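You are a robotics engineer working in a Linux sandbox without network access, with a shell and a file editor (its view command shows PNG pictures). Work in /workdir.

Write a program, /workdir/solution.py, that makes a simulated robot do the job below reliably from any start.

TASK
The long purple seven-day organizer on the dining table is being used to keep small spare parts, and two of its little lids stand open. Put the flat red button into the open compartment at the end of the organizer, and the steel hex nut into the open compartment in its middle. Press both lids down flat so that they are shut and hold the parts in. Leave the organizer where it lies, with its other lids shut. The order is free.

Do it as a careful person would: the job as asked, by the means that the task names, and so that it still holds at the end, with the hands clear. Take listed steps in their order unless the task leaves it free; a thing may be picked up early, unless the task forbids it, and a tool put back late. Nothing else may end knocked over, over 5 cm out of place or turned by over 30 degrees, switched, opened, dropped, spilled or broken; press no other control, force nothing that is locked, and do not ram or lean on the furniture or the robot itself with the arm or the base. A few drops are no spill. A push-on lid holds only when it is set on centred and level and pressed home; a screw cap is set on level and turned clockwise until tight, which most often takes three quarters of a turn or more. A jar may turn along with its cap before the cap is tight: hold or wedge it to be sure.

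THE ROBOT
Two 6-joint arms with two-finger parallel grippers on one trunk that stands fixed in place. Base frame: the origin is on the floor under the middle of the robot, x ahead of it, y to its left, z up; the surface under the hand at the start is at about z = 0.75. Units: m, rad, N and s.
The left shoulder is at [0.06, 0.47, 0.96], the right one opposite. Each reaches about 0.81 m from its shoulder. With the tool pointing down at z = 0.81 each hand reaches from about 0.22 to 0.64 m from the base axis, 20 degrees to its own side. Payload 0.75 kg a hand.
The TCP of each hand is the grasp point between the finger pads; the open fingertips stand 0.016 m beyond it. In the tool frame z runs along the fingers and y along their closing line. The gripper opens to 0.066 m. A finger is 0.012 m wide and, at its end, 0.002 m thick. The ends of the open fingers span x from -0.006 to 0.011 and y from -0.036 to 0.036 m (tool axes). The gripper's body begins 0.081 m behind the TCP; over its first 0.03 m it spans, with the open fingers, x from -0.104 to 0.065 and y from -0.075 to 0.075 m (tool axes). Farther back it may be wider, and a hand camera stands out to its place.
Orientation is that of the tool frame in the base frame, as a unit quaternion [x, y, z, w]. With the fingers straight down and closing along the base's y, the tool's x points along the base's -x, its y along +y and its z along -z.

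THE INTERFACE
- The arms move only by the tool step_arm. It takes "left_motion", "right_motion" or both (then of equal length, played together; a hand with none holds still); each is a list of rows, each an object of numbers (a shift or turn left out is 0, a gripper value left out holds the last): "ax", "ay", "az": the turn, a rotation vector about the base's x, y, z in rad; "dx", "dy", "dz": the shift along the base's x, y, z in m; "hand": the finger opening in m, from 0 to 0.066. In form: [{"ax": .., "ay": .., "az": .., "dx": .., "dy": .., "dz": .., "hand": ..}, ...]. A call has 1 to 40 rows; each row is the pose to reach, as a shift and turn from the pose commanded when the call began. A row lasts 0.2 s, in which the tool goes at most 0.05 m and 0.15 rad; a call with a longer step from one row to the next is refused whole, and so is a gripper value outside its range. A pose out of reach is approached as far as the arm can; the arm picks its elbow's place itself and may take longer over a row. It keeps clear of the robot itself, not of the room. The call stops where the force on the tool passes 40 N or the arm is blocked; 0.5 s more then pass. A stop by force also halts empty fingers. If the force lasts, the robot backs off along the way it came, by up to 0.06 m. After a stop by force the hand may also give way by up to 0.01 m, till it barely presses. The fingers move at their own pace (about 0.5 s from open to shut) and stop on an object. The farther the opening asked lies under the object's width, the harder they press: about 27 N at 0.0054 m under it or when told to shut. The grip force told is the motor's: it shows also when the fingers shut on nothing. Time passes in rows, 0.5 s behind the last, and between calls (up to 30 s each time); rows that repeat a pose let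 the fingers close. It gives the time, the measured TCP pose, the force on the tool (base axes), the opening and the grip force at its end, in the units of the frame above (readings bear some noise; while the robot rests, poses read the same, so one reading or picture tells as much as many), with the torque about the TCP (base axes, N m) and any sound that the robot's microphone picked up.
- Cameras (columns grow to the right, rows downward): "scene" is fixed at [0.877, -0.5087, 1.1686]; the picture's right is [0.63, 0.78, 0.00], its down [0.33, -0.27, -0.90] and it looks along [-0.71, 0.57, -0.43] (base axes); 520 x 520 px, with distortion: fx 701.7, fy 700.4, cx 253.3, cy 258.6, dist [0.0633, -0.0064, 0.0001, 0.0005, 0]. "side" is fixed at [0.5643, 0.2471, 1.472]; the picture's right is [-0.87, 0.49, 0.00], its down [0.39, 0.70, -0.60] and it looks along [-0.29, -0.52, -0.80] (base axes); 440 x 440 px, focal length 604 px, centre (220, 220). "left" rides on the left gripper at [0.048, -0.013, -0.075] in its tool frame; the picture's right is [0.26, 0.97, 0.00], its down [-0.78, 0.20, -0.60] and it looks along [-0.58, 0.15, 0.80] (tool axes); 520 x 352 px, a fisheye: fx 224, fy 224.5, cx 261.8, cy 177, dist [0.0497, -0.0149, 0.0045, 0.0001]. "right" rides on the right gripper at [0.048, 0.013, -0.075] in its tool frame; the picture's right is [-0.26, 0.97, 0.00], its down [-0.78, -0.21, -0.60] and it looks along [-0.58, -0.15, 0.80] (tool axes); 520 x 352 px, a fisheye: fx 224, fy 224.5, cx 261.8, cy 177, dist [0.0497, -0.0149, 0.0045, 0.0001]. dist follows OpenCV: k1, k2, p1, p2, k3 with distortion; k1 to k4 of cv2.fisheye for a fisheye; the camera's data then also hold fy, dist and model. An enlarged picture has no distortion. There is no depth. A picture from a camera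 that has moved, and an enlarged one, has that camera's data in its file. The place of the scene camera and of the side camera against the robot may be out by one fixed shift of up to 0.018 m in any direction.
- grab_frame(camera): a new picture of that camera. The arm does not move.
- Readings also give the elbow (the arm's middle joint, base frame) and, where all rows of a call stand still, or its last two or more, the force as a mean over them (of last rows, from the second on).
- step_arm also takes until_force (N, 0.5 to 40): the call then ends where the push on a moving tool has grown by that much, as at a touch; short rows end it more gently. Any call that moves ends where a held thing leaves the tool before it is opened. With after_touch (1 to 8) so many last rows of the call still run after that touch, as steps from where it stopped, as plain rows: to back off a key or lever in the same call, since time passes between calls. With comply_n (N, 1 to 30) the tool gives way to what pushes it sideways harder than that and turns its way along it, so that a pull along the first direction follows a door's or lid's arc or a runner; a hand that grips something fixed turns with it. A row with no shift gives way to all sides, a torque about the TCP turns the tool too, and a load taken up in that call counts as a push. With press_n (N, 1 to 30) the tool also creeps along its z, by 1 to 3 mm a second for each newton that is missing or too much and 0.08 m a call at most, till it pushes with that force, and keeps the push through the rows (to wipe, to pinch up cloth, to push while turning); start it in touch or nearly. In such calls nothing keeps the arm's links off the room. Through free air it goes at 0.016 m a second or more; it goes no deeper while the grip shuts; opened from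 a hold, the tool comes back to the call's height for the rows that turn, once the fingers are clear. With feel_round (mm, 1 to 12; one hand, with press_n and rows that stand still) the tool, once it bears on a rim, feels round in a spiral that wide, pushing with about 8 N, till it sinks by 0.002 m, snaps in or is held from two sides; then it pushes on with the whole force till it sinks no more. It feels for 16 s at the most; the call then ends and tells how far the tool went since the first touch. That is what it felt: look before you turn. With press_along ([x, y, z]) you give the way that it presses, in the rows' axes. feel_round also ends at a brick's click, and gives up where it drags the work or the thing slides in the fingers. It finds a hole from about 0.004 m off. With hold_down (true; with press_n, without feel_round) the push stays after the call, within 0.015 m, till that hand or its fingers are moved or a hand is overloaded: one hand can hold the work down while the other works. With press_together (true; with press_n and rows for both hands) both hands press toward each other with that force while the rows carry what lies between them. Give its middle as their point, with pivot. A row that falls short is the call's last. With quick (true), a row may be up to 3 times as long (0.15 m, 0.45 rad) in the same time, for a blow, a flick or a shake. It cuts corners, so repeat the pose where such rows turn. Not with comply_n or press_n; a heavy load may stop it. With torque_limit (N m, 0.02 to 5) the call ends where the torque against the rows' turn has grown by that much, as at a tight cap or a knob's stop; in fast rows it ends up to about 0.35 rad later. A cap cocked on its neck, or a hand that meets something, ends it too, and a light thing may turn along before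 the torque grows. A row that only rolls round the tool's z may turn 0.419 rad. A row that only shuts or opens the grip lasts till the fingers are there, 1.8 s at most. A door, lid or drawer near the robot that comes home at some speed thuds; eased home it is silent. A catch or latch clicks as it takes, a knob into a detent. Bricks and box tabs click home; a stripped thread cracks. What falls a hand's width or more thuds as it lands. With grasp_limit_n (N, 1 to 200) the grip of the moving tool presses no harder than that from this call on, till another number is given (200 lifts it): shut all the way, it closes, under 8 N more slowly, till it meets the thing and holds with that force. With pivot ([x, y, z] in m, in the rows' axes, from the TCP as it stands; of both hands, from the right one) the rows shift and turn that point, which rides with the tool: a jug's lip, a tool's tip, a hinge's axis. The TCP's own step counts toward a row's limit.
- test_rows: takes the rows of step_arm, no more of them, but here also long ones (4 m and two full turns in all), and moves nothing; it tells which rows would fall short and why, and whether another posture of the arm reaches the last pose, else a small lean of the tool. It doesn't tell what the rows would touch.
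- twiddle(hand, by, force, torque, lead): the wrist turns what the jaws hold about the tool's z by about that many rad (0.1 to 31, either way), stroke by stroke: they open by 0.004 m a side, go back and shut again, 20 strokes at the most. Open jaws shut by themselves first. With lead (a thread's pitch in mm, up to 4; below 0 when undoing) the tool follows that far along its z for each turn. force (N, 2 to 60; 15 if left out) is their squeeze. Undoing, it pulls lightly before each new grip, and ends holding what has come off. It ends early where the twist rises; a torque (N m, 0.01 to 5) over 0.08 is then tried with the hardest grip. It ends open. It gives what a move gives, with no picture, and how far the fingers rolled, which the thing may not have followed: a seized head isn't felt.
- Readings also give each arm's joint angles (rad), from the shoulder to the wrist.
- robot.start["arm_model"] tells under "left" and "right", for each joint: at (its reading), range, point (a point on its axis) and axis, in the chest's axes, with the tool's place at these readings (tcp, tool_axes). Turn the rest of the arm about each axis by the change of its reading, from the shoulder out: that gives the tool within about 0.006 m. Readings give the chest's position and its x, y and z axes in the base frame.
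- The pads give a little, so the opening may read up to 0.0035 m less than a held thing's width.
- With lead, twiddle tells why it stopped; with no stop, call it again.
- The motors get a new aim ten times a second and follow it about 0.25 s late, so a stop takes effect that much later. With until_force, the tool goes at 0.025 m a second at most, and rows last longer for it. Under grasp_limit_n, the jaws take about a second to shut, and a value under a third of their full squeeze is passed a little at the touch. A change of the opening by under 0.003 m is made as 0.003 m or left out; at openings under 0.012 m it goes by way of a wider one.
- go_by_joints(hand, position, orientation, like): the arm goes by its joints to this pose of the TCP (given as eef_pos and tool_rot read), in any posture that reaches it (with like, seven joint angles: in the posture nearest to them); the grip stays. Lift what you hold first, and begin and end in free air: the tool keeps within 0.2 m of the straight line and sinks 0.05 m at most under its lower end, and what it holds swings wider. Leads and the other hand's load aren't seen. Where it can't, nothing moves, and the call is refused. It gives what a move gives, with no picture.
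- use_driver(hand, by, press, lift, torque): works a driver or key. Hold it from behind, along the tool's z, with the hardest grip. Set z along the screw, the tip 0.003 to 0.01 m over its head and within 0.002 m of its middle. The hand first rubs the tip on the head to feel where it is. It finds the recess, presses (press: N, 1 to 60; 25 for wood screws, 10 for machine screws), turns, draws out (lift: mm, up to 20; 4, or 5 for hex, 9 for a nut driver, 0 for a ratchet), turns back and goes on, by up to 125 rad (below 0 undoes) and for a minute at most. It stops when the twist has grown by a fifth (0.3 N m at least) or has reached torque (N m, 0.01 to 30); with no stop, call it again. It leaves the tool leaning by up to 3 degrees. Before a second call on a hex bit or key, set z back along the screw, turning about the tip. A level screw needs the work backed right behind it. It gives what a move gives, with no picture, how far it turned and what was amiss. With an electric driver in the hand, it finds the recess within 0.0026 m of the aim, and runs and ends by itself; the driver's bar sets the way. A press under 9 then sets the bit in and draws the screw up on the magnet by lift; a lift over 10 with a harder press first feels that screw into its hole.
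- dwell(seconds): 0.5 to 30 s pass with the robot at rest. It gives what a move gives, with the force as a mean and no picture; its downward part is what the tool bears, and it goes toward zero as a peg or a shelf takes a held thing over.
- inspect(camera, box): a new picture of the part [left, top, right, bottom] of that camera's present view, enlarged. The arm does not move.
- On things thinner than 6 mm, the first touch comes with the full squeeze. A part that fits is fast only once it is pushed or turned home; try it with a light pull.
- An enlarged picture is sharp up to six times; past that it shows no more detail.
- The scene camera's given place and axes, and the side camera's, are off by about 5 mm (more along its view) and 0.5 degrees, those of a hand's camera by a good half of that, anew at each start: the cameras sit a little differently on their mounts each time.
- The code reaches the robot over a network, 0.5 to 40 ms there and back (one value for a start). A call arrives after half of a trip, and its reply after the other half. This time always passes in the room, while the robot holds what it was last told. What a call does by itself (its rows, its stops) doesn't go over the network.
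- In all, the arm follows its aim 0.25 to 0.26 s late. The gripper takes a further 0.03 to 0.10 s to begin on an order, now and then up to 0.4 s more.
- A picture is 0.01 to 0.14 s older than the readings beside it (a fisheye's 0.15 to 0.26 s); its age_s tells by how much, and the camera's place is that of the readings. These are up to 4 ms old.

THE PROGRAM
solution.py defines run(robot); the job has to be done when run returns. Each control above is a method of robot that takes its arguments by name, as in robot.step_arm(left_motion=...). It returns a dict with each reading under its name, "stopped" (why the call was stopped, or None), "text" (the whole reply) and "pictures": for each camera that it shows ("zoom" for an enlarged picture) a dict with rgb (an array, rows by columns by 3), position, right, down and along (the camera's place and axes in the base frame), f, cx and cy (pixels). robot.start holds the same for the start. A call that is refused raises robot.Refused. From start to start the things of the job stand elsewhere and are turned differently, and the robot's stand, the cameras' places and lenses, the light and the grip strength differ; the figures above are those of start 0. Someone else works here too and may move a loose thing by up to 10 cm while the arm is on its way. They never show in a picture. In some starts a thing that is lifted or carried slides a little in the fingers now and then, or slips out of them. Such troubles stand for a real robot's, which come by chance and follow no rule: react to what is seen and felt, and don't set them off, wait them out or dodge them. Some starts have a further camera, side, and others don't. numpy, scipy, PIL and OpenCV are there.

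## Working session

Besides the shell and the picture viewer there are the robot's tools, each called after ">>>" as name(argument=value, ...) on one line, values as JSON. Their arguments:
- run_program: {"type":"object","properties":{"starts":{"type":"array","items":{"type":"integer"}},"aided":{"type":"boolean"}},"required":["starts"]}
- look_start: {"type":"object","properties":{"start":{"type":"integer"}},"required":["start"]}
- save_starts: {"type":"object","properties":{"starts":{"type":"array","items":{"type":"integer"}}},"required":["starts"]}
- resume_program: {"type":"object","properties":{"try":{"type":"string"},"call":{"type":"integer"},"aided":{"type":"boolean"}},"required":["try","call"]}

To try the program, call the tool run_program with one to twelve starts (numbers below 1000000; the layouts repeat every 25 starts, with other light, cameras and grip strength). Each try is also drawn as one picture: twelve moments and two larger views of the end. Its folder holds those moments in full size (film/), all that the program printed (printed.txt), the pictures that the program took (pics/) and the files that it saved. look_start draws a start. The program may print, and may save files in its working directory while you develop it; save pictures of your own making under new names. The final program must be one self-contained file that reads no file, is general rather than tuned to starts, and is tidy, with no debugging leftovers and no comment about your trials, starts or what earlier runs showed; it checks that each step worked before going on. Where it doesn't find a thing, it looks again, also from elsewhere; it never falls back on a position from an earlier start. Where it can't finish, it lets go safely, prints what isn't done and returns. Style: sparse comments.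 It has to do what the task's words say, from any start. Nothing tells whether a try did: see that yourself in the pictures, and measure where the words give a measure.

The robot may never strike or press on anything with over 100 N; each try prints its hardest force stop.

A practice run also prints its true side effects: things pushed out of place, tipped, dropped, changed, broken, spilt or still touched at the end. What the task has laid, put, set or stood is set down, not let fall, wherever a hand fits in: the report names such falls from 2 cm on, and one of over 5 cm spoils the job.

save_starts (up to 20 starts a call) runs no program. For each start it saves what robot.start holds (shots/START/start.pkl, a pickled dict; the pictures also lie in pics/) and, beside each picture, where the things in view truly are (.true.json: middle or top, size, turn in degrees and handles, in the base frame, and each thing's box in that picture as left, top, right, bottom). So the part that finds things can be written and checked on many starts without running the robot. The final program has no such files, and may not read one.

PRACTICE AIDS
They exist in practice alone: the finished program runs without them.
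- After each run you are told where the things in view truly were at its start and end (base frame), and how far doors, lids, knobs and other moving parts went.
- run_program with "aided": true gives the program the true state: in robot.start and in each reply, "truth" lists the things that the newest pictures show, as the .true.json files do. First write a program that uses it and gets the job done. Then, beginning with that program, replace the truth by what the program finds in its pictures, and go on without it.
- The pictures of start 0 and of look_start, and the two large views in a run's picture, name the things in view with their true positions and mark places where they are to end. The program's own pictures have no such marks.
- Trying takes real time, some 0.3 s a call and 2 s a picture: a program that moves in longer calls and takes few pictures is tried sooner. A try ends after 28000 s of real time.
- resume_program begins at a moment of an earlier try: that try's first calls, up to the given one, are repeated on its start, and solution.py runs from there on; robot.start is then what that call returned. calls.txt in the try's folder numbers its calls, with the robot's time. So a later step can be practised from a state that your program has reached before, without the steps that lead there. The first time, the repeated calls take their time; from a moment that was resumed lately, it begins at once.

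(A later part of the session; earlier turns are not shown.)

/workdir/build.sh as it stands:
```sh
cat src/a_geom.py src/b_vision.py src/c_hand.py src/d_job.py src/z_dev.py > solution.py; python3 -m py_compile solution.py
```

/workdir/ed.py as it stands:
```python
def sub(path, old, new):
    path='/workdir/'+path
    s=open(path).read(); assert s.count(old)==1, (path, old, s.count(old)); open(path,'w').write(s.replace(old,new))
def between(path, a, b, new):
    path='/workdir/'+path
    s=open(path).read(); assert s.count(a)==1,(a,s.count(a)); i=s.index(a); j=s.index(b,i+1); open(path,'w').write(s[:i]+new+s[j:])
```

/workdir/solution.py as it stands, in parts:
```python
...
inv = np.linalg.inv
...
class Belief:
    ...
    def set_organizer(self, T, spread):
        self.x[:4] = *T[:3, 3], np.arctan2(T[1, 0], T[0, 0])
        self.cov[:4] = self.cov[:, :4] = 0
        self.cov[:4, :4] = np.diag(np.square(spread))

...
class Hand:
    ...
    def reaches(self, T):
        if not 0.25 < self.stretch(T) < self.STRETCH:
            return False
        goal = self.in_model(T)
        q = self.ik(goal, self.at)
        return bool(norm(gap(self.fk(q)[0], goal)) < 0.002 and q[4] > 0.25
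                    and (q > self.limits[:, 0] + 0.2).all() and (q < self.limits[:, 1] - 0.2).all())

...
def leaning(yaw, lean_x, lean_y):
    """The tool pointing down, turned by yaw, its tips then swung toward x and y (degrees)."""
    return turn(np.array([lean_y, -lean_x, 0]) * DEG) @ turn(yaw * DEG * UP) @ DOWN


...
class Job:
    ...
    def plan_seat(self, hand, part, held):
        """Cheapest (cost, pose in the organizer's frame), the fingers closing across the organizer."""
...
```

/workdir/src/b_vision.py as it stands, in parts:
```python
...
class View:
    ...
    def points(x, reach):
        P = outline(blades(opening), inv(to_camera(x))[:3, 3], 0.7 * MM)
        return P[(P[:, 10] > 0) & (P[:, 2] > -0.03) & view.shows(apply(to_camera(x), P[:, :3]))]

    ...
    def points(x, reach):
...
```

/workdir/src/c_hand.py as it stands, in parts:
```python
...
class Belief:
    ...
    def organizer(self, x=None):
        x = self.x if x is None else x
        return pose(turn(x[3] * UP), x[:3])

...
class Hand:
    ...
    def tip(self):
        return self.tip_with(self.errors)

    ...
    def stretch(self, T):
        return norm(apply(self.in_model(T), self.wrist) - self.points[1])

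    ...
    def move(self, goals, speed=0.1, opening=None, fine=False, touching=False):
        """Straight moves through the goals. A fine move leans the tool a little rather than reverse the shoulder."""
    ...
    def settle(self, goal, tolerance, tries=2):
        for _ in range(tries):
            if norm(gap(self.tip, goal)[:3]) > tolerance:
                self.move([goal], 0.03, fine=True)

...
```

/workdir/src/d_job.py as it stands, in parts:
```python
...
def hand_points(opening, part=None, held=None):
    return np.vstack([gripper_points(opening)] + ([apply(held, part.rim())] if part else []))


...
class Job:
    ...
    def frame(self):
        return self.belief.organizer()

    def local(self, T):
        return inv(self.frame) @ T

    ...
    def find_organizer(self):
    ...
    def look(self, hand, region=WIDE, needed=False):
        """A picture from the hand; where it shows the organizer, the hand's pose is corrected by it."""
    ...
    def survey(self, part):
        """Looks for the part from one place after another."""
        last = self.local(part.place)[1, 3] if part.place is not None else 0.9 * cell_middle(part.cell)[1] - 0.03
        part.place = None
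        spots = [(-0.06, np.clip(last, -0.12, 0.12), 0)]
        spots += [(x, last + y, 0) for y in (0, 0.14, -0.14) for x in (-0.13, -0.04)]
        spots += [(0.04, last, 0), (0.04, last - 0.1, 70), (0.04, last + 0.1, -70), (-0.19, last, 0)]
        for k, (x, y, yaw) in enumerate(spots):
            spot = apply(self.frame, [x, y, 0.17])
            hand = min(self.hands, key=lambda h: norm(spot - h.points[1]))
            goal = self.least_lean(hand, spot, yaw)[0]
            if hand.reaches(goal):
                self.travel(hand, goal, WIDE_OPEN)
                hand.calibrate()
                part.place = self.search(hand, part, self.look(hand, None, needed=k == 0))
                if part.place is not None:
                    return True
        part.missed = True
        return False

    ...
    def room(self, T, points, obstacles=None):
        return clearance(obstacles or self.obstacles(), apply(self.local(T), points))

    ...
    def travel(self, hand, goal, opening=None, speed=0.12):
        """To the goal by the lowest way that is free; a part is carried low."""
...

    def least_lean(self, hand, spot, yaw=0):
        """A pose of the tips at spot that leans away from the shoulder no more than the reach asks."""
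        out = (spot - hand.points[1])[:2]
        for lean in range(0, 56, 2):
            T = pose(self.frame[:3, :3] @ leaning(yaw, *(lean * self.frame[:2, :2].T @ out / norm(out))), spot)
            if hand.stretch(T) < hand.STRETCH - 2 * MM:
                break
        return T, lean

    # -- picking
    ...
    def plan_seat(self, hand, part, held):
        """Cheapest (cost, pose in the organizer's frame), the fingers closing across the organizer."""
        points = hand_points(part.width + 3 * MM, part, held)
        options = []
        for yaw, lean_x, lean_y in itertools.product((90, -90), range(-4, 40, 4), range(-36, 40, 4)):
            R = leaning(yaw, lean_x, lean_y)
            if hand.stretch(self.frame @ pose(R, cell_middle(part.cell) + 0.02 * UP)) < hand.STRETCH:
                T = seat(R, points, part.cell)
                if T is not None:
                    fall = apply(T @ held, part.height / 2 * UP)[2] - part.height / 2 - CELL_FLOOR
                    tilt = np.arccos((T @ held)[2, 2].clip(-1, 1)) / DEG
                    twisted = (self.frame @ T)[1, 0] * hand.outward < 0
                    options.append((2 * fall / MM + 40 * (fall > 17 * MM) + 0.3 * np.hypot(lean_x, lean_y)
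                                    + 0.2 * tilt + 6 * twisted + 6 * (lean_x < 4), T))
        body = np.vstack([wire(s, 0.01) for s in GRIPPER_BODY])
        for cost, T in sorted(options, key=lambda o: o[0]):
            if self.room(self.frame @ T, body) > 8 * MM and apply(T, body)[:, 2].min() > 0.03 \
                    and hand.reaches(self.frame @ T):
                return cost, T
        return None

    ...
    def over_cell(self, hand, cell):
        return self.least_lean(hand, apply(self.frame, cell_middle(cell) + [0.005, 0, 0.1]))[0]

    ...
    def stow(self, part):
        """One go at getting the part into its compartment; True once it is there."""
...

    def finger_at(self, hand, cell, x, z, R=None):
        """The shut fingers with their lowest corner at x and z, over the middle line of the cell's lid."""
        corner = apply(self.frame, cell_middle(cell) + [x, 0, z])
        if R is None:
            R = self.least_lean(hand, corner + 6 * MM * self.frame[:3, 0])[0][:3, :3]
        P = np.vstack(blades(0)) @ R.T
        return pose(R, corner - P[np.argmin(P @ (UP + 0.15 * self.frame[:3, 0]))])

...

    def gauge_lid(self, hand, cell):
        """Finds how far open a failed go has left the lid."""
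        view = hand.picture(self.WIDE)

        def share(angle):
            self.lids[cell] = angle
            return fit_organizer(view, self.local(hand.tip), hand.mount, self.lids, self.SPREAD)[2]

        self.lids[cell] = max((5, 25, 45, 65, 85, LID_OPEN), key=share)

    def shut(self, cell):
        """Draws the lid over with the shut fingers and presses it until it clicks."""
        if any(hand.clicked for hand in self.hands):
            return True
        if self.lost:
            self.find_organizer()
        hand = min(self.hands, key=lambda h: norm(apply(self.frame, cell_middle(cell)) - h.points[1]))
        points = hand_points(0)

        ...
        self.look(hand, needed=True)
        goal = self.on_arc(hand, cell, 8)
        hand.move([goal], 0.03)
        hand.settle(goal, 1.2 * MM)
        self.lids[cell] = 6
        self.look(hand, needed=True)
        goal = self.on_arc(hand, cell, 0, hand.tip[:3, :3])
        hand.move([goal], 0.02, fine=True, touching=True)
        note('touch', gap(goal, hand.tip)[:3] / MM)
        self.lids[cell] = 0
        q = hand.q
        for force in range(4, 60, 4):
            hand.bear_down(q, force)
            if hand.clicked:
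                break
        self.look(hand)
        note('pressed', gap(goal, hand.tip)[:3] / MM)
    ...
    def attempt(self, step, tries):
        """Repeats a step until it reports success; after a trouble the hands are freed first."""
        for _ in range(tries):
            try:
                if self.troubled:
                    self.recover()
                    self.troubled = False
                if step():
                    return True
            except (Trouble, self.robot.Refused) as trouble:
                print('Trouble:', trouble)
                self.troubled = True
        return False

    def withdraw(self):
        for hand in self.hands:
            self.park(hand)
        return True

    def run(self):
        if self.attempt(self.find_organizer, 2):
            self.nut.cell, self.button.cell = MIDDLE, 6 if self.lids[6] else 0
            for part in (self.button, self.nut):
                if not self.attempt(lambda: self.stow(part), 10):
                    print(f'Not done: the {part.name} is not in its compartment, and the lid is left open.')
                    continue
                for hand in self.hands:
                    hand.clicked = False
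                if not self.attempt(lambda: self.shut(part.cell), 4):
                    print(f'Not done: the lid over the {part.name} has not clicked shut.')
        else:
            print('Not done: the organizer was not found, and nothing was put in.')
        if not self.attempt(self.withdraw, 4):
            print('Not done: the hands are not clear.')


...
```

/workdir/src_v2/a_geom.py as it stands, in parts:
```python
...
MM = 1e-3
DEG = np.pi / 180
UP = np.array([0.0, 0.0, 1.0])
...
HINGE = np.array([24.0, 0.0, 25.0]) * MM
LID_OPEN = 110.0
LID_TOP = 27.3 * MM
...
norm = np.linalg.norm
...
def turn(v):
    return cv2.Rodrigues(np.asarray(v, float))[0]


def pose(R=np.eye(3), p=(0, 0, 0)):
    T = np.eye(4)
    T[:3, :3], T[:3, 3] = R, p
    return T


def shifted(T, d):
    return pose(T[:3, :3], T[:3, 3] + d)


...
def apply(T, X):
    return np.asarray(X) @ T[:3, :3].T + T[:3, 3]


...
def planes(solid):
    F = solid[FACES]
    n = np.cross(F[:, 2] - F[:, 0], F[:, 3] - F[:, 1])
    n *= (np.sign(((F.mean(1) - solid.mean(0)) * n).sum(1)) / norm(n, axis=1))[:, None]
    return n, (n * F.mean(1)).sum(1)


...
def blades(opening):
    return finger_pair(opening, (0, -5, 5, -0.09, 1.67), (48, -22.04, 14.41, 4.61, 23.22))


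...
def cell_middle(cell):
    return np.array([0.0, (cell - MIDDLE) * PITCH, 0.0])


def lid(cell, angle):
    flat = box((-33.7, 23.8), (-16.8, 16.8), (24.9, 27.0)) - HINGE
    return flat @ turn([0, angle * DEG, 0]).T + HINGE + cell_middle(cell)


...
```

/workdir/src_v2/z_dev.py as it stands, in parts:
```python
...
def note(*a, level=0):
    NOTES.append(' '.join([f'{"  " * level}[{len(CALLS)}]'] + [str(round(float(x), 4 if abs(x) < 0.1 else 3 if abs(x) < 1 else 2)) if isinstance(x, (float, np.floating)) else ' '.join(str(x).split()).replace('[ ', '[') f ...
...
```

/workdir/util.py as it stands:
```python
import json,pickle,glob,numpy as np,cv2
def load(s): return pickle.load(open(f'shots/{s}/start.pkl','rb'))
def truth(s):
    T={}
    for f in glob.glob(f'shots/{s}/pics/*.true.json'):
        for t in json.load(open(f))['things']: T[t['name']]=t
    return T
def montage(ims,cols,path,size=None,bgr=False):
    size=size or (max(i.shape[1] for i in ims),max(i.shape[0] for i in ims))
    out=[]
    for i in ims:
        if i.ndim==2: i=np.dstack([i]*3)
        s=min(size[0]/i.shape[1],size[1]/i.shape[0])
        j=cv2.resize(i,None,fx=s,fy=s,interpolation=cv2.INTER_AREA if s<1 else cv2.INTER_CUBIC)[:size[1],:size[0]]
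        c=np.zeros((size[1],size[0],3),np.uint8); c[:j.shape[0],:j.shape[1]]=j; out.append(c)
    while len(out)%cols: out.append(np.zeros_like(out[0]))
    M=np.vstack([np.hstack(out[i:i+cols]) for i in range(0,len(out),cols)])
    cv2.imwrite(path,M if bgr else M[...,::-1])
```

```bash
cd /workdir && cat > /tmp/e5.py <<'EOF'
import sys; sys.path.insert(0,'/workdir')
from ed import *
H='src/c_hand.py'; D='src/d_job.py'; V='src/b_vision.py'
sub(D,"    def least_lean(self, hand, spot, yaw=0):","    def least_lean(self, hand, spot, yaw=0, spare=2 * MM):")
sub(D,"            if hand.stretch(T) < hand.STRETCH - 2 * MM:\n                break\n        return T, lean\n","            if hand.stretch(T) < hand.STRETCH - spare:\n                break\n        return T\n")
sub(D,"self.least_lean(hand, spot, yaw)[0]","self.least_lean(hand, spot, yaw)")
sub(D,"[0.005, 0, 0.1]))[0]","[0.005, 0, 0.1]))")
between(D,"    def finger_at(self","    def gauge_lid(",
'''    def finger_at(self, cell, x, z, R):
        """The shut fingers with their lowest corner at x and z, over the middle line of the cell's lid."""
        P = np.vstack(blades(0)) @ R.T
        corner = P[np.argmin(P @ (UP + 0.15 * self.frame[:3, 0]))]
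        return pose(R, apply(self.frame, cell_middle(cell) + [x, 0, z]) - corner)

    def on_lid(self, cell, angle, R):
        """The shut fingers on the lid at this angle; on the flat lid they stand over the front wall."""
        x, _, z = HINGE + turn([0, angle * DEG, 0]) @ [-44 * MM, 0, LID_TOP - HINGE[2]]
        return self.finger_at(cell, x, z, R)

    def behind_lid(self, hand, cell, spare):
        for x in np.arange(0.046, 0.08, 0.002):
            spot = apply(self.frame, cell_middle(cell) + [x + 6 * MM, 0, 0.066])
            T = self.finger_at(cell, x, 0.066, self.least_lean(hand, spot, spare=spare)[:3, :3])
            if self.room(T, hand_points(0), [planes(lid(cell, LID_OPEN))]) > 7 * MM:
                break
        return T

''')
between(D,"    def shut(self","        note('touch'",
'''    def shut(self, cell, go):
        """Draws the lid over with the shut fingers and presses it until it clicks."""
        if any(hand.clicked for hand in self.hands):
            return True
        if self.lost:
            self.find_organizer()
        hand = min(self.hands, key=lambda h: norm(apply(self.frame, cell_middle(cell)) - h.points[1]))
        spare = (2 + 12 * go) * MM  # a more bent arm can press harder
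        self.travel(hand, self.over_cell(hand, cell), 0.0)
        if self.lids[cell] != LID_OPEN:
            self.gauge_lid(hand, cell)
        self.look(hand, None, needed=True)
        self.travel(hand, shifted(self.behind_lid(hand, cell, spare), 0.028 * UP), speed=0.06)
        self.look(hand)
        goal = self.behind_lid(hand, cell, spare)
        hand.move([goal], 0.04)
        self.look(hand)
        R = goal[:3, :3]
        note('lid', hand.side, R[:, 2] / DEG)
        self.lids[cell] = 18
        hand.move([self.finger_at(cell, self.local(hand.tip)[0, 3] - 0.036, 0.073, R)]
                  + [self.on_lid(cell, angle, R) for angle in range(70, 10, -10)], 0.04, touching=True)
        self.look(hand, needed=True)
        goal = self.on_lid(cell, 8, R)
        hand.move([goal], 0.03)
        hand.settle(goal, 1.2 * MM)
        self.lids[cell] = 6
        self.look(hand, needed=True)
        goal = self.on_lid(cell, 0, hand.tip[:3, :3])
        hand.move([goal], 0.02, fine=True, touching=True)
''')
sub(D,"        for _ in range(tries):\n            try:","        for go in range(tries):\n            try:")
sub(D,"                if step():","                if step(go):")
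sub(D,"self.attempt(self.find_organizer, 2)","self.attempt(lambda _: self.find_organizer(), 2)")
sub(D,"lambda: self.stow(part)","lambda _: self.stow(part)")
sub(D,"lambda: self.shut(part.cell)","lambda go: self.shut(part.cell, go)")
sub(D,"self.attempt(self.withdraw, 4)","self.attempt(lambda _: self.withdraw(), 4)")
EOF
python3 /tmp/e5.py && sh build.sh; export OMP_NUM_THREADS=1 OPENBLAS_NUM_THREADS=1; (timeout 500 python3 fake.py 7 box > /tmp/f_box.txt 2>&1 & timeout 500 python3 fake.py 2 slide > /tmp/f_slide.txt 2>&1 & wait); tail -n 12 /tmp/f_box.txt /tmp/f_slide.txt | cut -c1-500
```

```text
==> /tmp/f_box.txt <==
Trouble: the organizer was not seen where it was expected
Trouble: there is no place to hand the hex nut over
Trouble: there is no place to hand the hex nut over
Trouble: there is no place to hand the hex nut over
Trouble: there is no place to hand the hex nut over
Trouble: there is no place to hand the hex nut over
Trouble: there is no place to hand the hex nut over
Trouble: there is no place to hand the hex nut over
Trouble: there is no place to hand the hex nut over
Trouble: there is no place to hand the hex nut over
Not done: the hex nut is not in its compartment, and the lid is left open.
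7 box END {'nut': array([-142. ,  -40.9,    0. ]), 'button': array([  1.2, 107.5,   2. ])} [110, 0] {6} 213 104s ['event moved organizer call 19', 'button falls -0 to [-91.9  85. ]', 'button falls 10 to [  1.2 107.5]', 'event moved organizer call 103', 'nut falls 0 to [-166.3    1.2]', 'nut falls 0 to [-142.4  -41.5]', 'nut falls 0 to [-141.9  -41. ]', 'nut falls 0 to [-142.1  -41.1]', 'nut falls 0 to [-141.9  -41. ]', 'nut falls 0 to [-142.   -40.9]', 'nut falls 0 to [-142.   -40.9]', 'nut fall

==> /tmp/f_slide.txt <==
2 slide END {'nut': array([1.9, 3.6, 2. ]), 'button': array([  2.9, 108.3,   2. ])} [0, 0] {3, 6} 53 21s ['event slide call 19', 'button falls 10 to [  2.9 108.3]', 'event slide call 71', 'nut falls 4 to [1.9 3.6]']
```

```bash
cd /workdir && export OMP_NUM_THREADS=1 OPENBLAS_NUM_THREADS=1; cat > dry2.py <<'EOF'
import sys,time; from util import *
from solution import *
st=load(0)
class R: start=st; Refused=Exception
J=Job(R); J.nut.cell,J.button.cell=3,6; h=J.hands[0]
for x,y in((.51,0),(.54,0),(.56,.045),(.56,.02),(.56,0),(.58,0),(.60,0),(.62,0)):
    out=f'{x} {y}'
    for P in (J.nut,J.button):
        J.lids=[0,0,0,110,0,0,110 if P is J.button else 0]
        J.belief.set_organizer(pose(p=[x,y-(.108 if P is J.button else 0),.75]),[.01]*4)
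        for lean in (0,20):
            Rm=leaning(0,lean,0); held=inv(pose(Rm,-5*MM*Rm[:,0]*[.66,.66,1]))
            p=J.plan_seat(h,P,held)
            out+=f' | {P.name[0]}{lean} '+(f'c{p[0]:.0f} lean{np.arcsin(p[1][:2,2])/DEG} z{(p[1]@held)[2,3]/MM:.0f}' if p else 'none')
    J.belief.set_organizer(pose(p=[x,y,.75]),[.01]*4); T=J.behind_lid(h,3,.002); out+=f' | lid {np.arccos(-T[2,2])/DEG:.0f} {h.reaches(T)}'
    print(out)
EOF
python3 dry2.py; python3 - <<'EOF'
from util import *
for s in range(15):
    T=truth(s); print(s,T['evening pill organizer']['centre'][:2],T['hex nut']['centre'][:2],T['lost button']['centre'][:2],end=' ; ')
EOF
```

```text
0.51 0 | h0 c37 lean[ 15.7 -19.7] z15 | h20 c33 lean[ 11.6 -23.8] z13 | r0 c41 lean[ 11.6 -23.8] z16 | r20 c36 lean[ 11.6 -23.8] z15 | lid 36 False
0.54 0 | h0 c46 lean[ 19.2 -27.4] z17 | h20 c43 lean[ 19.2 -27.4] z16 | r0 c50 lean[ 19.2 -27.4] z19 | r20 c48 lean[ 19.2 -27.4] z19 | lid 44 False
0.56 0.045 | h0 c40 lean[ 15.5 -23.7] z15 | h20 c37 lean[ 15.5 -23.7] z15 | r0 c45 lean[ 15.5 -23.7] z18 | r20 c41 lean[ 15.5 -23.7] z17 | lid 40 False
0.56 0.02 | h0 c49 lean[ 23.3 -23.3] z19 | h20 c46 lean[ 18.9 -31.3] z17 | r0 c50 lean[ 19.2 -27.4] z19 | r20 c48 lean[ 19.2 -27.4] z19 | lid 46 False
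0.56 0 | h0 c97 lean[ 22.3 -34.8] z21 | h20 c113 lean[ 30.6 -26.4] z26 | r0 c100 lean[ 26.4 -30.6] z22 | r20 c96 lean[ 22.3 -34.8] z21 | lid 50 False
0.58 0 | h0 none | h20 none | r0 none | r20 none | lid 54 False
0.6 0 | h0 none | h20 none | r0 none | r20 none | lid 54 False
0.62 0 | h0 none | h20 none | r0 none | r20 none | lid 54 False
0 [0.51, -0.155] [0.375, -0.257] [0.388, -0.019] ; 1 [0.46, -0.131] [0.389, -0.21] [0.396, 0.079] ; 2 [0.46, -0.122] [0.377, -0.213] [0.345, 0.035] ; 3 [0.46, -0.207] [0.39, -0.288] [0.346, -0.078] ; 4 [0.51, -0.188] [0.424, -0.303] [0.411, -0.007] ; 5 [0.46, -0.103] [0.399, -0.164] [0.427, 0.075] ; 6 [0.51, -0.073] [0.395, -0.198] [0.394, 0.046] ; 7 [0.56, 0.045] [0.479, -0.152] [0.49, 0.097] ; 8 [0.46, -0.094] [0.403, -0.172] [0.375, 0.108] ; 9 [0.51, -0.124] [0.412, -0.287] [0.407, -0.043] ; 10 [0.51, -0.09] [0.484, -0.249] [0.433, 0.041] ; 11 [0.499, -0.09] [0.44, -0.266] [0.435, -0.015] ; 12 [0.46, -0.137] [0.405, -0.275] [0.355, 0.012] ; 13 [0.483, -0.09] [0.374, -0.208] [0.415, 0.047] ; 14 [0.56, 0.047] [0.423, -0.12] [0.44, 0.136] ; 
```

```bash
cd /workdir && export OMP_NUM_THREADS=1 OPENBLAS_NUM_THREADS=1; cat > /tmp/e6.py <<'EOF'
import sys; sys.path.insert(0,'/workdir')
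from ed import *
H='src/c_hand.py'; D='src/d_job.py'; V='src/b_vision.py'
sub(D,'''"""Cheapest (cost, pose in the organizer's frame), the fingers closing across the organizer."""''','''"""Cheapest (cost, pose in the organizer's frame); where they can, the fingers close across the organizer."""''')
sub(D,'''        for yaw, lean_x, lean_y in itertools.product((90, -90), range(-4, 40, 4), range(-36, 40, 4)):
''','''        across = itertools.product((90, -90), range(-4, 40, 4), range(-36, 40, 4))
        aslant = [(-hand.outward * yaw, lean * np.cos(a * DEG), -hand.outward * lean * np.sin(a * DEG))
                  for yaw, a, lean in itertools.product((30, 45, 60, 75), (35, 45, 55), range(32, 64, 4))]
        for yaw, lean_x, lean_y in itertools.chain(across, aslant):
''')
sub(D,"+ 0.2 * tilt + 6 * twisted + 6 * (lean_x < 4), T))","+ 0.2 * tilt + 6 * twisted + 6 * (lean_x < 4) + 15 * (abs(yaw) < 90), T))")
EOF
python3 /tmp/e6.py; sh build.sh; sed -i 's/lean{np.arcsin(p\[1\]\[:2,2\])\/DEG}/lean{np.arcsin(p[1][:2,2])\/DEG} yaw{np.arctan2(-p[1][0,1],p[1][1,1])\/DEG:.0f}/' dry2.py; time python3 dry2.py
```

```text
0.51 0 | h0 c37 lean[ 15.7 -19.7] yaw-87 z15 | h20 c33 lean[ 11.6 -23.8] yaw-87 z13 | r0 c41 lean[ 11.6 -23.8] yaw-87 z16 | r20 c36 lean[ 11.6 -23.8] yaw-87 z15 | lid 36 False
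0.54 0 | h0 c46 lean[ 19.2 -27.4] yaw-85 z17 | h20 c43 lean[ 19.2 -27.4] yaw-85 z16 | r0 c50 lean[ 19.2 -27.4] yaw-85 z19 | r20 c48 lean[ 19.2 -27.4] yaw-85 z19 | lid 44 False
0.56 0.045 | h0 c40 lean[ 15.5 -23.7] yaw-87 z15 | h20 c37 lean[ 15.5 -23.7] yaw-87 z15 | r0 c45 lean[ 15.5 -23.7] yaw-87 z18 | r20 c41 lean[ 15.5 -23.7] yaw-87 z17 | lid 40 False
0.56 0.02 | h0 c49 lean[ 23.3 -23.3] yaw-85 z19 | h20 c46 lean[ 18.9 -31.3] yaw-84 z17 | r0 c50 lean[ 19.2 -27.4] yaw-85 z19 | r20 c48 lean[ 19.2 -27.4] yaw-85 z19 | lid 46 False
0.56 0 | h0 c68 lean[ 29.4 -29.4] yaw-56 z19 | h20 c65 lean[ 29.4 -29.4] yaw-56 z18 | r0 c68 lean[ 27. -27.] yaw-57 z19 | r20 c64 lean[ 27. -27.] yaw-57 z18 | lid 50 False
0.58 0 | h0 none | h20 c115 lean[ 37.5 -25.2] yaw-32 z23 | r0 c122 lean[ 37.5 -25.2] yaw-32 z24 | r20 c118 lean[ 37.5 -25.2] yaw-32 z24 | lid 54 False
0.6 0 | h0 none | h20 none | r0 none | r20 none | lid 54 False
0.62 0 | h0 none | h20 none | r0 none | r20 none | lid 54 False
real	0m8.444s
user	0m8.402s
sys	0m0.040s
```

>>> run_program(starts=[13,25,26,29,32,39])

```text
start 13: the program ran to its end; ended at 133 s after 119 calls; force stops 0; side effects: none; picture: runs/010_start13/film.png
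truly, at the start (base frame, m): lost button middle [0.415, 0.047, 0.752], turned -134.0 degrees; sunday cell of the evening pill organizer top [0.483, 0.018, 0.752], turned -90.0 degrees; hex nut middle [0.374, -0.208, 0.755], turned -162.0 degrees; wednesday cell of the evening pill organizer top [0.483, -0.09, 0.752], turned -90.0 degrees; sunday lid of the evening pill organizer middle [0.518, 0.018, 0.802], turned to 110.0 degrees (shut 0.0, open 110.0); wednesday lid of the evening pill organizer middle [0.518, -0.09, 0.802], turned to 110.0 degrees (shut 0.0, open 110.0); saturday lid of the evening pill organizer middle [0.478, -0.198, 0.776], turned to -0.0 degrees (shut 0.0, open 110.0); friday lid of the evening pill organizer middle [0.478, -0.162, 0.776], turned to -0.0 degrees (shut 0.0, open 110.0); thursday lid of the evening pill organizer middle [0.478, -0.126, 0.776], turned to -0.0 degrees (shut 0.0, open 110.0); fork middle [0.473, -0.37, 0.752], turned 0.0 degrees; evening pill organizer middle [0.483, -0.09, 0.762], turned -90.0 degrees; tuesday lid of the evening pill organizer middle [0.478, -0.054, 0.776], turned to -0.0 degrees (shut 0.0, open 110.0); monday lid of the evening pill organizer middle [0.478, -0.018, 0.776], turned to -0.0 degrees (shut 0.0, open 110.0); apple middle [0.703, -0.122, 0.788], turned -91.0 degrees; sausage middle [0.534, -0.568, 0.767]; apple middle [0.76, -0.19, 0.782], turned -78.0 degrees
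truly, at the end (base frame, m): lost button middle [0.483, 0.015, 0.755], turned -174.0 degrees; sunday cell of the evening pill organizer top [0.481, 0.018, 0.752], turned -90.0 degrees; hex nut middle [0.483, -0.089, 0.758], turned -119.0 degrees; wednesday cell of the evening pill organizer top [0.481, -0.09, 0.752], turned -90.0 degrees; sunday lid of the evening pill organizer middle [0.476, 0.018, 0.776], turned to -0.0 degrees (shut 0.0, open 110.0); wednesday lid of the evening pill organizer middle [0.476, -0.09, 0.776], turned to -0.0 degrees (shut 0.0, open 110.0); fork middle [0.473, -0.37, 0.752], turned 0.0 degrees; saturday lid of the evening pill organizer middle [0.477, -0.198, 0.776], turned to -0.0 degrees (shut 0.0, open 110.0); friday lid of the evening pill organizer middle [0.477, -0.162, 0.776], turned to -0.0 degrees (shut 0.0, open 110.0); thursday lid of the evening pill organizer middle [0.476, -0.126, 0.776], turned to -0.0 degrees (shut 0.0, open 110.0); evening pill organizer middle [0.481, -0.09, 0.762], turned -90.0 degrees; tuesday lid of the evening pill organizer middle [0.476, -0.054, 0.776], turned to -0.0 degrees (shut 0.0, open 110.0); bunch of keys middle [0.62, 0.25, 0.753], turned -90.0 degrees; dinner plate middle [0.533, -0.57, 0.763], turned -90.0 degrees; monday lid of the evening pill organizer middle [0.476, -0.018, 0.776], turned to -0.0 degrees (shut 0.0, open 110.0)
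truly, parts that move: sunday lid of the evening pill organizer turns from 0 (shut) to 110 (open) degrees: 110 at the start, -0 to 110 on the way, -0 at the end; wednesday lid of the evening pill organizer turns from 0 (shut) to 110 (open) degrees: 110 at the start, -0 to 110 on the way, -0 at the end; saturday lid of the evening pill organizer turns from 0 (shut) to 110 (open) degrees: -0 at the start, -0 to -0 on the way, -0 at the end; friday lid of the evening pill organizer turns from 0 (shut) to 110 (open) degrees: -0 at the start, -0 to -0 on the way, -0 at the end; thursday lid of the evening pill organizer turns from 0 (shut) to 110 (open) degrees: -0 at the start, -0 to -0 on the way, -0 at the end; tuesday lid of the evening pill organizer turns from 0 (shut) to 110 (open) degrees: -0 at the start, -0 to -0 on the way, -0 at the end; monday lid of the evening pill organizer turns from 0 (shut) to 110 (open) degrees: -0 at the start, -0 to -0 on the way, -0 at the end

start 25: the program ran to its end; ended at 128 s after 119 calls; force stops 0; side effects: none; picture: runs/010_start25/film.png
truly, at the start (base frame, m): lost button middle [0.388, -0.019, 0.752], turned -87.0 degrees; sunday cell of the evening pill organizer top [0.51, -0.047, 0.752], turned -90.0 degrees; hex nut middle [0.375, -0.257, 0.755], turned 26.0 degrees; wednesday cell of the evening pill organizer top [0.51, -0.155, 0.752], turned -90.0 degrees; sunday lid of the evening pill organizer middle [0.545, -0.047, 0.802], turned to 110.0 degrees (shut 0.0, open 110.0); wednesday lid of the evening pill organizer middle [0.545, -0.155, 0.802], turned to 110.0 degrees (shut 0.0, open 110.0); friday lid of the evening pill organizer middle [0.505, -0.227, 0.776], turned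 to -0.0 degrees (shut 0.0, open 110.0); thursday lid of the evening pill organizer middle [0.505, -0.191, 0.776], turned to -0.0 degrees (shut 0.0, open 110.0); saturday lid of the evening pill organizer middle [0.505, -0.263, 0.776], turned to -0.0 degrees (shut 0.0, open 110.0); monday lid of the evening pill organizer middle [0.505, -0.083, 0.776], turned to -0.0 degrees (shut 0.0, open 110.0); tuesday lid of the evening pill organizer middle [0.505, -0.119, 0.776], turned to -0.0 degrees (shut 0.0, open 110.0); evening pill organizer middle [0.51, -0.155, 0.762], turned -90.0 degrees; fork middle [0.5, -0.435, 0.752], turned 0.0 degrees; bunch of keys middle [0.62, 0.25, 0.753], turned -90.0 degrees
truly, at the end (base frame, m): lost button middle [0.509, -0.049, 0.755], turned -46.0 degrees; sunday cell of the evening pill organizer top [0.506, -0.049, 0.752], turned -89.0 degrees; hex nut middle [0.509, -0.157, 0.758], turned 62.0 degrees; wednesday cell of the evening pill organizer top [0.507, -0.157, 0.752], turned -89.0 degrees; sunday lid of the evening pill organizer middle [0.501, -0.049, 0.776], turned to -0.0 degrees (shut 0.0, open 110.0); wednesday lid of the evening pill organizer middle [0.502, -0.157, 0.776], turned to -0.0 degrees (shut 0.0, open 110.0); saturday lid of the evening pill organizer middle [0.503, -0.265, 0.776], turned to -0.0 degrees (shut 0.0, open 110.0); friday lid of the evening pill organizer middle [0.503, -0.229, 0.776], turned to -0.0 degrees (shut 0.0, open 110.0); thursday lid of the evening pill organizer middle [0.502, -0.193, 0.776], turned to -0.0 degrees (shut 0.0, open 110.0); fork middle [0.5, -0.435, 0.752], turned 0.0 degrees; evening pill organizer middle [0.507, -0.157, 0.762], turned -89.0 degrees; tuesday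 lid of the evening pill organizer middle [0.502, -0.121, 0.776], turned to -0.0 degrees (shut 0.0, open 110.0); monday lid of the evening pill organizer middle [0.501, -0.085, 0.776], turned to -0.0 degrees (shut 0.0, open 110.0); bunch of keys middle [0.62, 0.25, 0.753], turned -90.0 degrees
truly, parts that move: sunday lid of the evening pill organizer turns from 0 (shut) to 110 (open) degrees: 110 at the start, -0 to 110 on the way, -0 at the end; wednesday lid of the evening pill organizer turns from 0 (shut) to 110 (open) degrees: 110 at the start, -0 to 110 on the way, -0 at the end; friday lid of the evening pill organizer turns from 0 (shut) to 110 (open) degrees: -0 at the start, -0 to -0 on the way, -0 at the end; thursday lid of the evening pill organizer turns from 0 (shut) to 110 (open) degrees: -0 at the start, -0 to -0 on the way, -0 at the end; saturday lid of the evening pill organizer turns from 0 (shut) to 110 (open) degrees: -0 at the start, -0 to -0 on the way, -0 at the end; monday lid of the evening pill organizer turns from 0 (shut) to 110 (open) degrees: -0 at the start, -0 to -0 on the way, -0 at the end; tuesday lid of the evening pill organizer turns from 0 (shut) to 110 (open) degrees: -0 at the start, -0 to -0 on the way, -0 at the end

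start 26: the program ran to its end; ended at 186 s after 162 calls; force stops 0; side effects: none; picture: runs/010_start26/film.png
truly, at the start (base frame, m): lost button middle [0.396, 0.079, 0.752], turned -129.0 degrees; sunday cell of the evening pill organizer top [0.46, -0.023, 0.752], turned -90.0 degrees; hex nut middle [0.389, -0.21, 0.755], turned -20.0 degrees; wednesday cell of the evening pill organizer top [0.46, -0.131, 0.752], turned -90.0 degrees; sunday lid of the evening pill organizer middle [0.495, -0.023, 0.802], turned to 110.0 degrees (shut 0.0, open 110.0); wednesday lid of the evening pill organizer middle [0.495, -0.131, 0.802], turned to 110.0 degrees (shut 0.0, open 110.0); saturday lid of the evening pill organizer middle [0.455, -0.239, 0.776], turned to -0.0 degrees (shut 0.0, open 110.0); friday lid of the evening pill organizer middle [0.455, -0.203, 0.776], turned to -0.0 degrees (shut 0.0, open 110.0); thursday lid of the evening pill organizer middle [0.455, -0.167, 0.776], turned to -0.0 degrees (shut 0.0, open 110.0); monday lid of the evening pill organizer middle [0.455, -0.059, 0.776], turned to -0.0 degrees (shut 0.0, open 110.0); tuesday lid of the evening pill organizer middle [0.455, -0.095, 0.776], turned to -0.0 degrees (shut 0.0, open 110.0); fork middle [0.45, -0.411, 0.752], turned 0.0 degrees; evening pill organizer middle [0.46, -0.131, 0.762], turned -90.0 degrees; apple middle [0.653, -0.122, 0.788], turned -91.0 degrees; bunch of keys middle [0.57, 0.25, 0.753], turned -90.0 degrees; apple middle [0.71, -0.19, 0.782], turned -78.0 degrees
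truly, at the end (base frame, m): lost button middle [0.461, -0.021, 0.755], turned -106.0 degrees; sunday cell of the evening pill organizer top [0.46, -0.024, 0.752], turned -90.0 degrees; hex nut middle [0.461, -0.132, 0.758], turned 59.0 degrees; wednesday cell of the evening pill organizer top [0.46, -0.132, 0.752], turned -90.0 degrees; sunday lid of the evening pill organizer middle [0.455, -0.024, 0.776], turned to -0.0 degrees (shut 0.0, open 110.0); wednesday lid of the evening pill organizer middle [0.455, -0.132, 0.776], turned to -0.0 degrees (shut 0.0, open 110.0); saturday lid of the evening pill organizer middle [0.455, -0.24, 0.776], turned to -0.0 degrees (shut 0.0, open 110.0); friday lid of the evening pill organizer middle [0.455, -0.204, 0.776], turned to -0.0 degrees (shut 0.0, open 110.0); fork middle [0.45, -0.411, 0.752], turned 0.0 degrees; thursday lid of the evening pill organizer middle [0.455, -0.168, 0.776], turned to -0.0 degrees (shut 0.0, open 110.0); evening pill organizer middle [0.46, -0.132, 0.762], turned -90.0 degrees; tuesday lid of the evening pill organizer middle [0.455, -0.096, 0.776], turned to -0.0 degrees (shut 0.0, open 110.0); bunch of keys middle [0.57, 0.25, 0.753], turned -90.0 degrees; monday lid of the evening pill organizer middle [0.455, -0.06, 0.776], turned to -0.0 degrees (shut 0.0, open 110.0); sausage middle [0.511, -0.609, 0.767]; dinner plate middle [0.51, -0.611, 0.763], turned -90.0 degrees
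truly, parts that move: sunday lid of the evening pill organizer turns from 0 (shut) to 110 (open) degrees: 110 at the start, -0 to 110 on the way, -0 at the end; wednesday lid of the evening pill organizer turns from 0 (shut) to 110 (open) degrees: 110 at the start, -0 to 110 on the way, -0 at the end; saturday lid of the evening pill organizer turns from 0 (shut) to 110 (open) degrees: -0 at the start, -0 to -0 on the way, -0 at the end; friday lid of the evening pill organizer turns from 0 (shut) to 110 (open) degrees: -0 at the start, -0 to -0 on the way, -0 at the end; thursday lid of the evening pill organizer turns from 0 (shut) to 110 (open) degrees: -0 at the start, -0 to -0 on the way, -0 at the end; monday lid of the evening pill organizer turns from 0 (shut) to 110 (open) degrees: -0 at the start, -0 to -0 on the way, -0 at the end; tuesday lid of the evening pill organizer turns from 0 (shut) to 110 (open) degrees: -0 at the start, -0 to -0 on the way, -0 at the end
Trouble: the organizer was not seen where it was expected

start 29: the program ran to its end; ended at 134 s after 126 calls; force stops 0; side effects: none; picture: runs/010_start29/film.png
truly, at the start (base frame, m): lost button middle [0.411, -0.007, 0.752], turned 126.0 degrees; sunday cell of the evening pill organizer top [0.51, -0.08, 0.752], turned -90.0 degrees; hex nut middle [0.424, -0.303, 0.755], turned 8.0 degrees; wednesday cell of the evening pill organizer top [0.51, -0.188, 0.752], turned -90.0 degrees; sunday lid of the evening pill organizer middle [0.545, -0.08, 0.802], turned to 110.0 degrees (shut 0.0, open 110.0); wednesday lid of the evening pill organizer middle [0.545, -0.188, 0.802], turned to 110.0 degrees (shut 0.0, open 110.0); saturday lid of the evening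 pill organizer middle [0.505, -0.296, 0.776], turned to -0.0 degrees (shut 0.0, open 110.0); friday lid of the evening pill organizer middle [0.505, -0.26, 0.776], turned to -0.0 degrees (shut 0.0, open 110.0); thursday lid of the evening pill organizer middle [0.505, -0.224, 0.776], turned to -0.0 degrees (shut 0.0, open 110.0); tuesday lid of the evening pill organizer middle [0.505, -0.152, 0.776], turned to -0.0 degrees (shut 0.0, open 110.0); evening pill organizer middle [0.51, -0.188, 0.762], turned -90.0 degrees; monday lid of the evening pill organizer middle [0.505, -0.116, 0.776], turned to -0.0 degrees (shut 0.0, open 110.0); fork middle [0.5, -0.468, 0.752], turned 0.0 degrees; apple middle [0.703, -0.122, 0.788], turned -91.0 degrees; bunch of keys middle [0.62, 0.25, 0.753], turned -90.0 degrees; apple middle [0.76, -0.19, 0.782], turned -78.0 degrees
truly, at the end (base frame, m): lost button middle [0.507, -0.08, 0.755], turned 167.0 degrees; sunday cell of the evening pill organizer top [0.504, -0.082, 0.752], turned -89.0 degrees; hex nut middle [0.507, -0.19, 0.758], turned 61.0 degrees; wednesday cell of the evening pill organizer top [0.506, -0.19, 0.752], turned -89.0 degrees; sunday lid of the evening pill organizer middle [0.499, -0.082, 0.776], turned to -0.0 degrees (shut 0.0, open 110.0); wednesday lid of the evening pill organizer middle [0.501, -0.19, 0.776], turned to -0.0 degrees (shut 0.0, open 110.0); saturday lid of the evening pill organizer middle [0.502, -0.298, 0.776], turned to -0.0 degrees (shut 0.0, open 110.0); friday lid of the evening pill organizer middle [0.502, -0.262, 0.776], turned to -0.0 degrees (shut 0.0, open 110.0); thursday lid of the evening pill organizer middle [0.501, -0.226, 0.776], turned to -0.0 degrees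 (shut 0.0, open 110.0); evening pill organizer middle [0.506, -0.19, 0.762], turned -89.0 degrees; tuesday lid of the evening pill organizer middle [0.5, -0.154, 0.776], turned to -0.0 degrees (shut 0.0, open 110.0); fork middle [0.5, -0.468, 0.752], turned 0.0 degrees; monday lid of the evening pill organizer middle [0.5, -0.118, 0.776], turned to -0.0 degrees (shut 0.0, open 110.0); bunch of keys middle [0.62, 0.25, 0.753], turned -90.0 degrees
truly, parts that move: sunday lid of the evening pill organizer turns from 0 (shut) to 110 (open) degrees: 110 at the start, -0 to 110 on the way, -0 at the end; wednesday lid of the evening pill organizer turns from 0 (shut) to 110 (open) degrees: 110 at the start, 0 to 110 on the way, -0 at the end; saturday lid of the evening pill organizer turns from 0 (shut) to 110 (open) degrees: -0 at the start, -0 to -0 on the way, -0 at the end; friday lid of the evening pill organizer turns from 0 (shut) to 110 (open) degrees: -0 at the start, -0 to -0 on the way, -0 at the end; thursday lid of the evening pill organizer turns from 0 (shut) to 110 (open) degrees: -0 at the start, -0 to -0 on the way, -0 at the end; tuesday lid of the evening pill organizer turns from 0 (shut) to 110 (open) degrees: -0 at the start, -0 to -0 on the way, -0 at the end; monday lid of the evening pill organizer turns from 0 (shut) to 110 (open) degrees: -0 at the start, -0 to -0 on the way, -0 at the end

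start 32: the program ran to its end; ended at 172 s after 154 calls; force stops 0; side effects: none; picture: runs/010_start32/film.png
truly, at the start (base frame, m): lost button middle [0.49, 0.097, 0.752], turned -64.0 degrees; sunday cell of the evening pill organizer top [0.56, 0.153, 0.752], turned -90.0 degrees; hex nut middle [0.479, -0.152, 0.755], turned 165.0 degrees; wednesday cell of the evening pill organizer top [0.56, 0.045, 0.752], turned -90.0 degrees; sunday lid of the evening pill organizer middle [0.595, 0.153, 0.802], turned to 110.0 degrees (shut 0.0, open 110.0); wednesday lid of the evening pill organizer middle [0.595, 0.045, 0.802], turned to 110.0 degrees (shut 0.0, open 110.0); monday lid of the evening pill organizer middle [0.555, 0.117, 0.776], turned to -0.0 degrees (shut 0.0, open 110.0); tuesday lid of the evening pill organizer middle [0.555, 0.081, 0.776], turned to -0.0 degrees (shut 0.0, open 110.0); evening pill organizer middle [0.56, 0.045, 0.762], turned -90.0 degrees; thursday lid of the evening pill organizer middle [0.555, 0.009, 0.776], turned to -0.0 degrees (shut 0.0, open 110.0); friday lid of the evening pill organizer middle [0.555, -0.027, 0.776], turned to -0.0 degrees (shut 0.0, open 110.0); saturday lid of the evening pill organizer middle [0.555, -0.063, 0.776], turned to -0.0 degrees (shut 0.0, open 110.0); bunch of keys middle [0.67, 0.35, 0.753], turned -90.0 degrees; fork middle [0.55, -0.235, 0.752], turned 0.0 degrees
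truly, at the end (base frame, m): lost button middle [0.562, 0.153, 0.755], turned -115.0 degrees; sunday cell of the evening pill organizer top [0.559, 0.154, 0.752], turned -90.0 degrees; hex nut middle [0.565, 0.044, 0.758], turned 121.0 degrees; wednesday cell of the evening pill organizer top [0.559, 0.046, 0.752], turned -90.0 degrees; sunday lid of the evening pill organizer middle [0.554, 0.154, 0.776], turned to -0.0 degrees (shut 0.0, open 110.0); wednesday lid of the evening pill organizer middle [0.554, 0.046, 0.776], turned to -0.0 degrees (shut 0.0, open 110.0); fork middle [0.55, -0.235, 0.752], turned 0.0 degrees; sausage middle [0.611, -0.434, 0.767]; monday lid of the evening pill organizer middle [0.554, 0.118, 0.776], turned to -0.0 degrees (shut 0.0, open 110.0); dinner plate middle [0.61, -0.435, 0.763], turned -90.0 degrees; tuesday lid of the evening pill organizer middle [0.554, 0.082, 0.776], turned to -0.0 degrees (shut 0.0, open 110.0); saturday lid of the evening pill organizer middle [0.554, -0.062, 0.776], turned to -0.0 degrees (shut 0.0, open 110.0); bunch of keys middle [0.67, 0.35, 0.753], turned -90.0 degrees; friday lid of the evening pill organizer middle [0.554, -0.026, 0.776], turned to -0.0 degrees (shut 0.0, open 110.0)
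truly, parts that move: sunday lid of the evening pill organizer turns from 0 (shut) to 110 (open) degrees: 110 at the start, -0 to 110 on the way, -0 at the end; wednesday lid of the evening pill organizer turns from 0 (shut) to 110 (open) degrees: 110 at the start, -0 to 110 on the way, -0 at the end; monday lid of the evening pill organizer turns from 0 (shut) to 110 (open) degrees: -0 at the start, -0 to -0 on the way, -0 at the end; tuesday lid of the evening pill organizer turns from 0 (shut) to 110 (open) degrees: -0 at the start, -0 to -0 on the way, -0 at the end; thursday lid of the evening pill organizer turns from 0 (shut) to 110 (open) degrees: -0 at the start, -0 to -0 on the way, -0 at the end; friday lid of the evening pill organizer turns from 0 (shut) to 110 (open) degrees: -0 at the start, -0 to -0 on the way, -0 at the end; saturday lid of the evening pill organizer turns from 0 (shut) to 110 (open) degrees: -0 at the start, -0 to -0 on the way, -0 at the end

start 39: the program ran to its end; ended at 130 s after 128 calls; force stops 0; side effects: none; picture: runs/010_start39/film.png
truly, at the start (base frame, m): lost button middle [0.44, 0.136, 0.752], turned 7.0 degrees; sunday cell of the evening pill organizer top [0.56, 0.155, 0.752], turned -90.0 degrees; hex nut middle [0.423, -0.12, 0.755], turned -98.0 degrees; wednesday cell of the evening pill organizer top [0.56, 0.047, 0.752], turned -90.0 degrees; sunday lid of the evening pill organizer middle [0.595, 0.155, 0.802], turned to 110.0 degrees (shut 0.0, open 110.0); wednesday lid of the evening pill organizer middle [0.595, 0.047, 0.802], turned to 110.0 degrees (shut 0.0, open 110.0); saturday lid of the evening pill organizer middle [0.555, -0.061, 0.776], turned to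 -0.0 degrees (shut 0.0, open 110.0); friday lid of the evening pill organizer middle [0.555, -0.025, 0.776], turned to -0.0 degrees (shut 0.0, open 110.0); thursday lid of the evening pill organizer middle [0.555, 0.011, 0.776], turned to -0.0 degrees (shut 0.0, open 110.0); tuesday lid of the evening pill organizer middle [0.555, 0.083, 0.776], turned to -0.0 degrees (shut 0.0, open 110.0); evening pill organizer middle [0.56, 0.047, 0.762], turned -90.0 degrees; monday lid of the evening pill organizer middle [0.555, 0.119, 0.776], turned to -0.0 degrees (shut 0.0, open 110.0); fork middle [0.55, -0.233, 0.752], turned 0.0 degrees
truly, at the end (base frame, m): lost button middle [0.556, 0.157, 0.755], turned -41.0 degrees; sunday cell of the evening pill organizer top [0.555, 0.159, 0.752], turned -90.0 degrees; hex nut middle [0.56, 0.053, 0.758], turned -115.0 degrees; wednesday cell of the evening pill organizer top [0.555, 0.051, 0.752], turned -90.0 degrees; sunday lid of the evening pill organizer middle [0.55, 0.159, 0.776], turned to -0.0 degrees (shut 0.0, open 110.0); wednesday lid of the evening pill organizer middle [0.55, 0.051, 0.776], turned to -0.0 degrees (shut 0.0, open 110.0); fork middle [0.55, -0.233, 0.752], turned 0.0 degrees; monday lid of the evening pill organizer middle [0.55, 0.123, 0.776], turned to -0.0 degrees (shut 0.0, open 110.0); sausage middle [0.611, -0.432, 0.767]; dinner plate middle [0.61, -0.433, 0.763], turned -90.0 degrees; tuesday lid of the evening pill organizer middle [0.55, 0.087, 0.776], turned to -0.0 degrees (shut 0.0, open 110.0); saturday lid of the evening pill organizer middle [0.551, -0.057, 0.776], turned to -0.0 degrees (shut 0.0, open 110.0); evening pill organizer middle [0.555, 0.051, 0.762], turned -90.0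 degrees; thursday lid of the evening pill organizer middle [0.551, 0.015, 0.776], turned to -0.0 degrees (shut 0.0, open 110.0)
truly, parts that move: sunday lid of the evening pill organizer turns from 0 (shut) to 110 (open) degrees: 110 at the start, -0 to 110 on the way, -0 at the end; wednesday lid of the evening pill organizer turns from 0 (shut) to 110 (open) degrees: 110 at the start, -0 to 110 on the way, -0 at the end; saturday lid of the evening pill organizer turns from 0 (shut) to 110 (open) degrees: -0 at the start, -0 to -0 on the way, -0 at the end; friday lid of the evening pill organizer turns from 0 (shut) to 110 (open) degrees: -0 at the start, -0 to -0 on the way, -0 at the end; thursday lid of the evening pill organizer turns from 0 (shut) to 110 (open) degrees: -0 at the start, -0 to -0 on the way, -0 at the end; tuesday lid of the evening pill organizer turns from 0 (shut) to 110 (open) degrees: -0 at the start, -0 to -0 on the way, -0 at the end; monday lid of the evening pill organizer turns from 0 (shut) to 110 (open) degrees: -0 at the start, -0 to -0 on the way, -0 at the end
```

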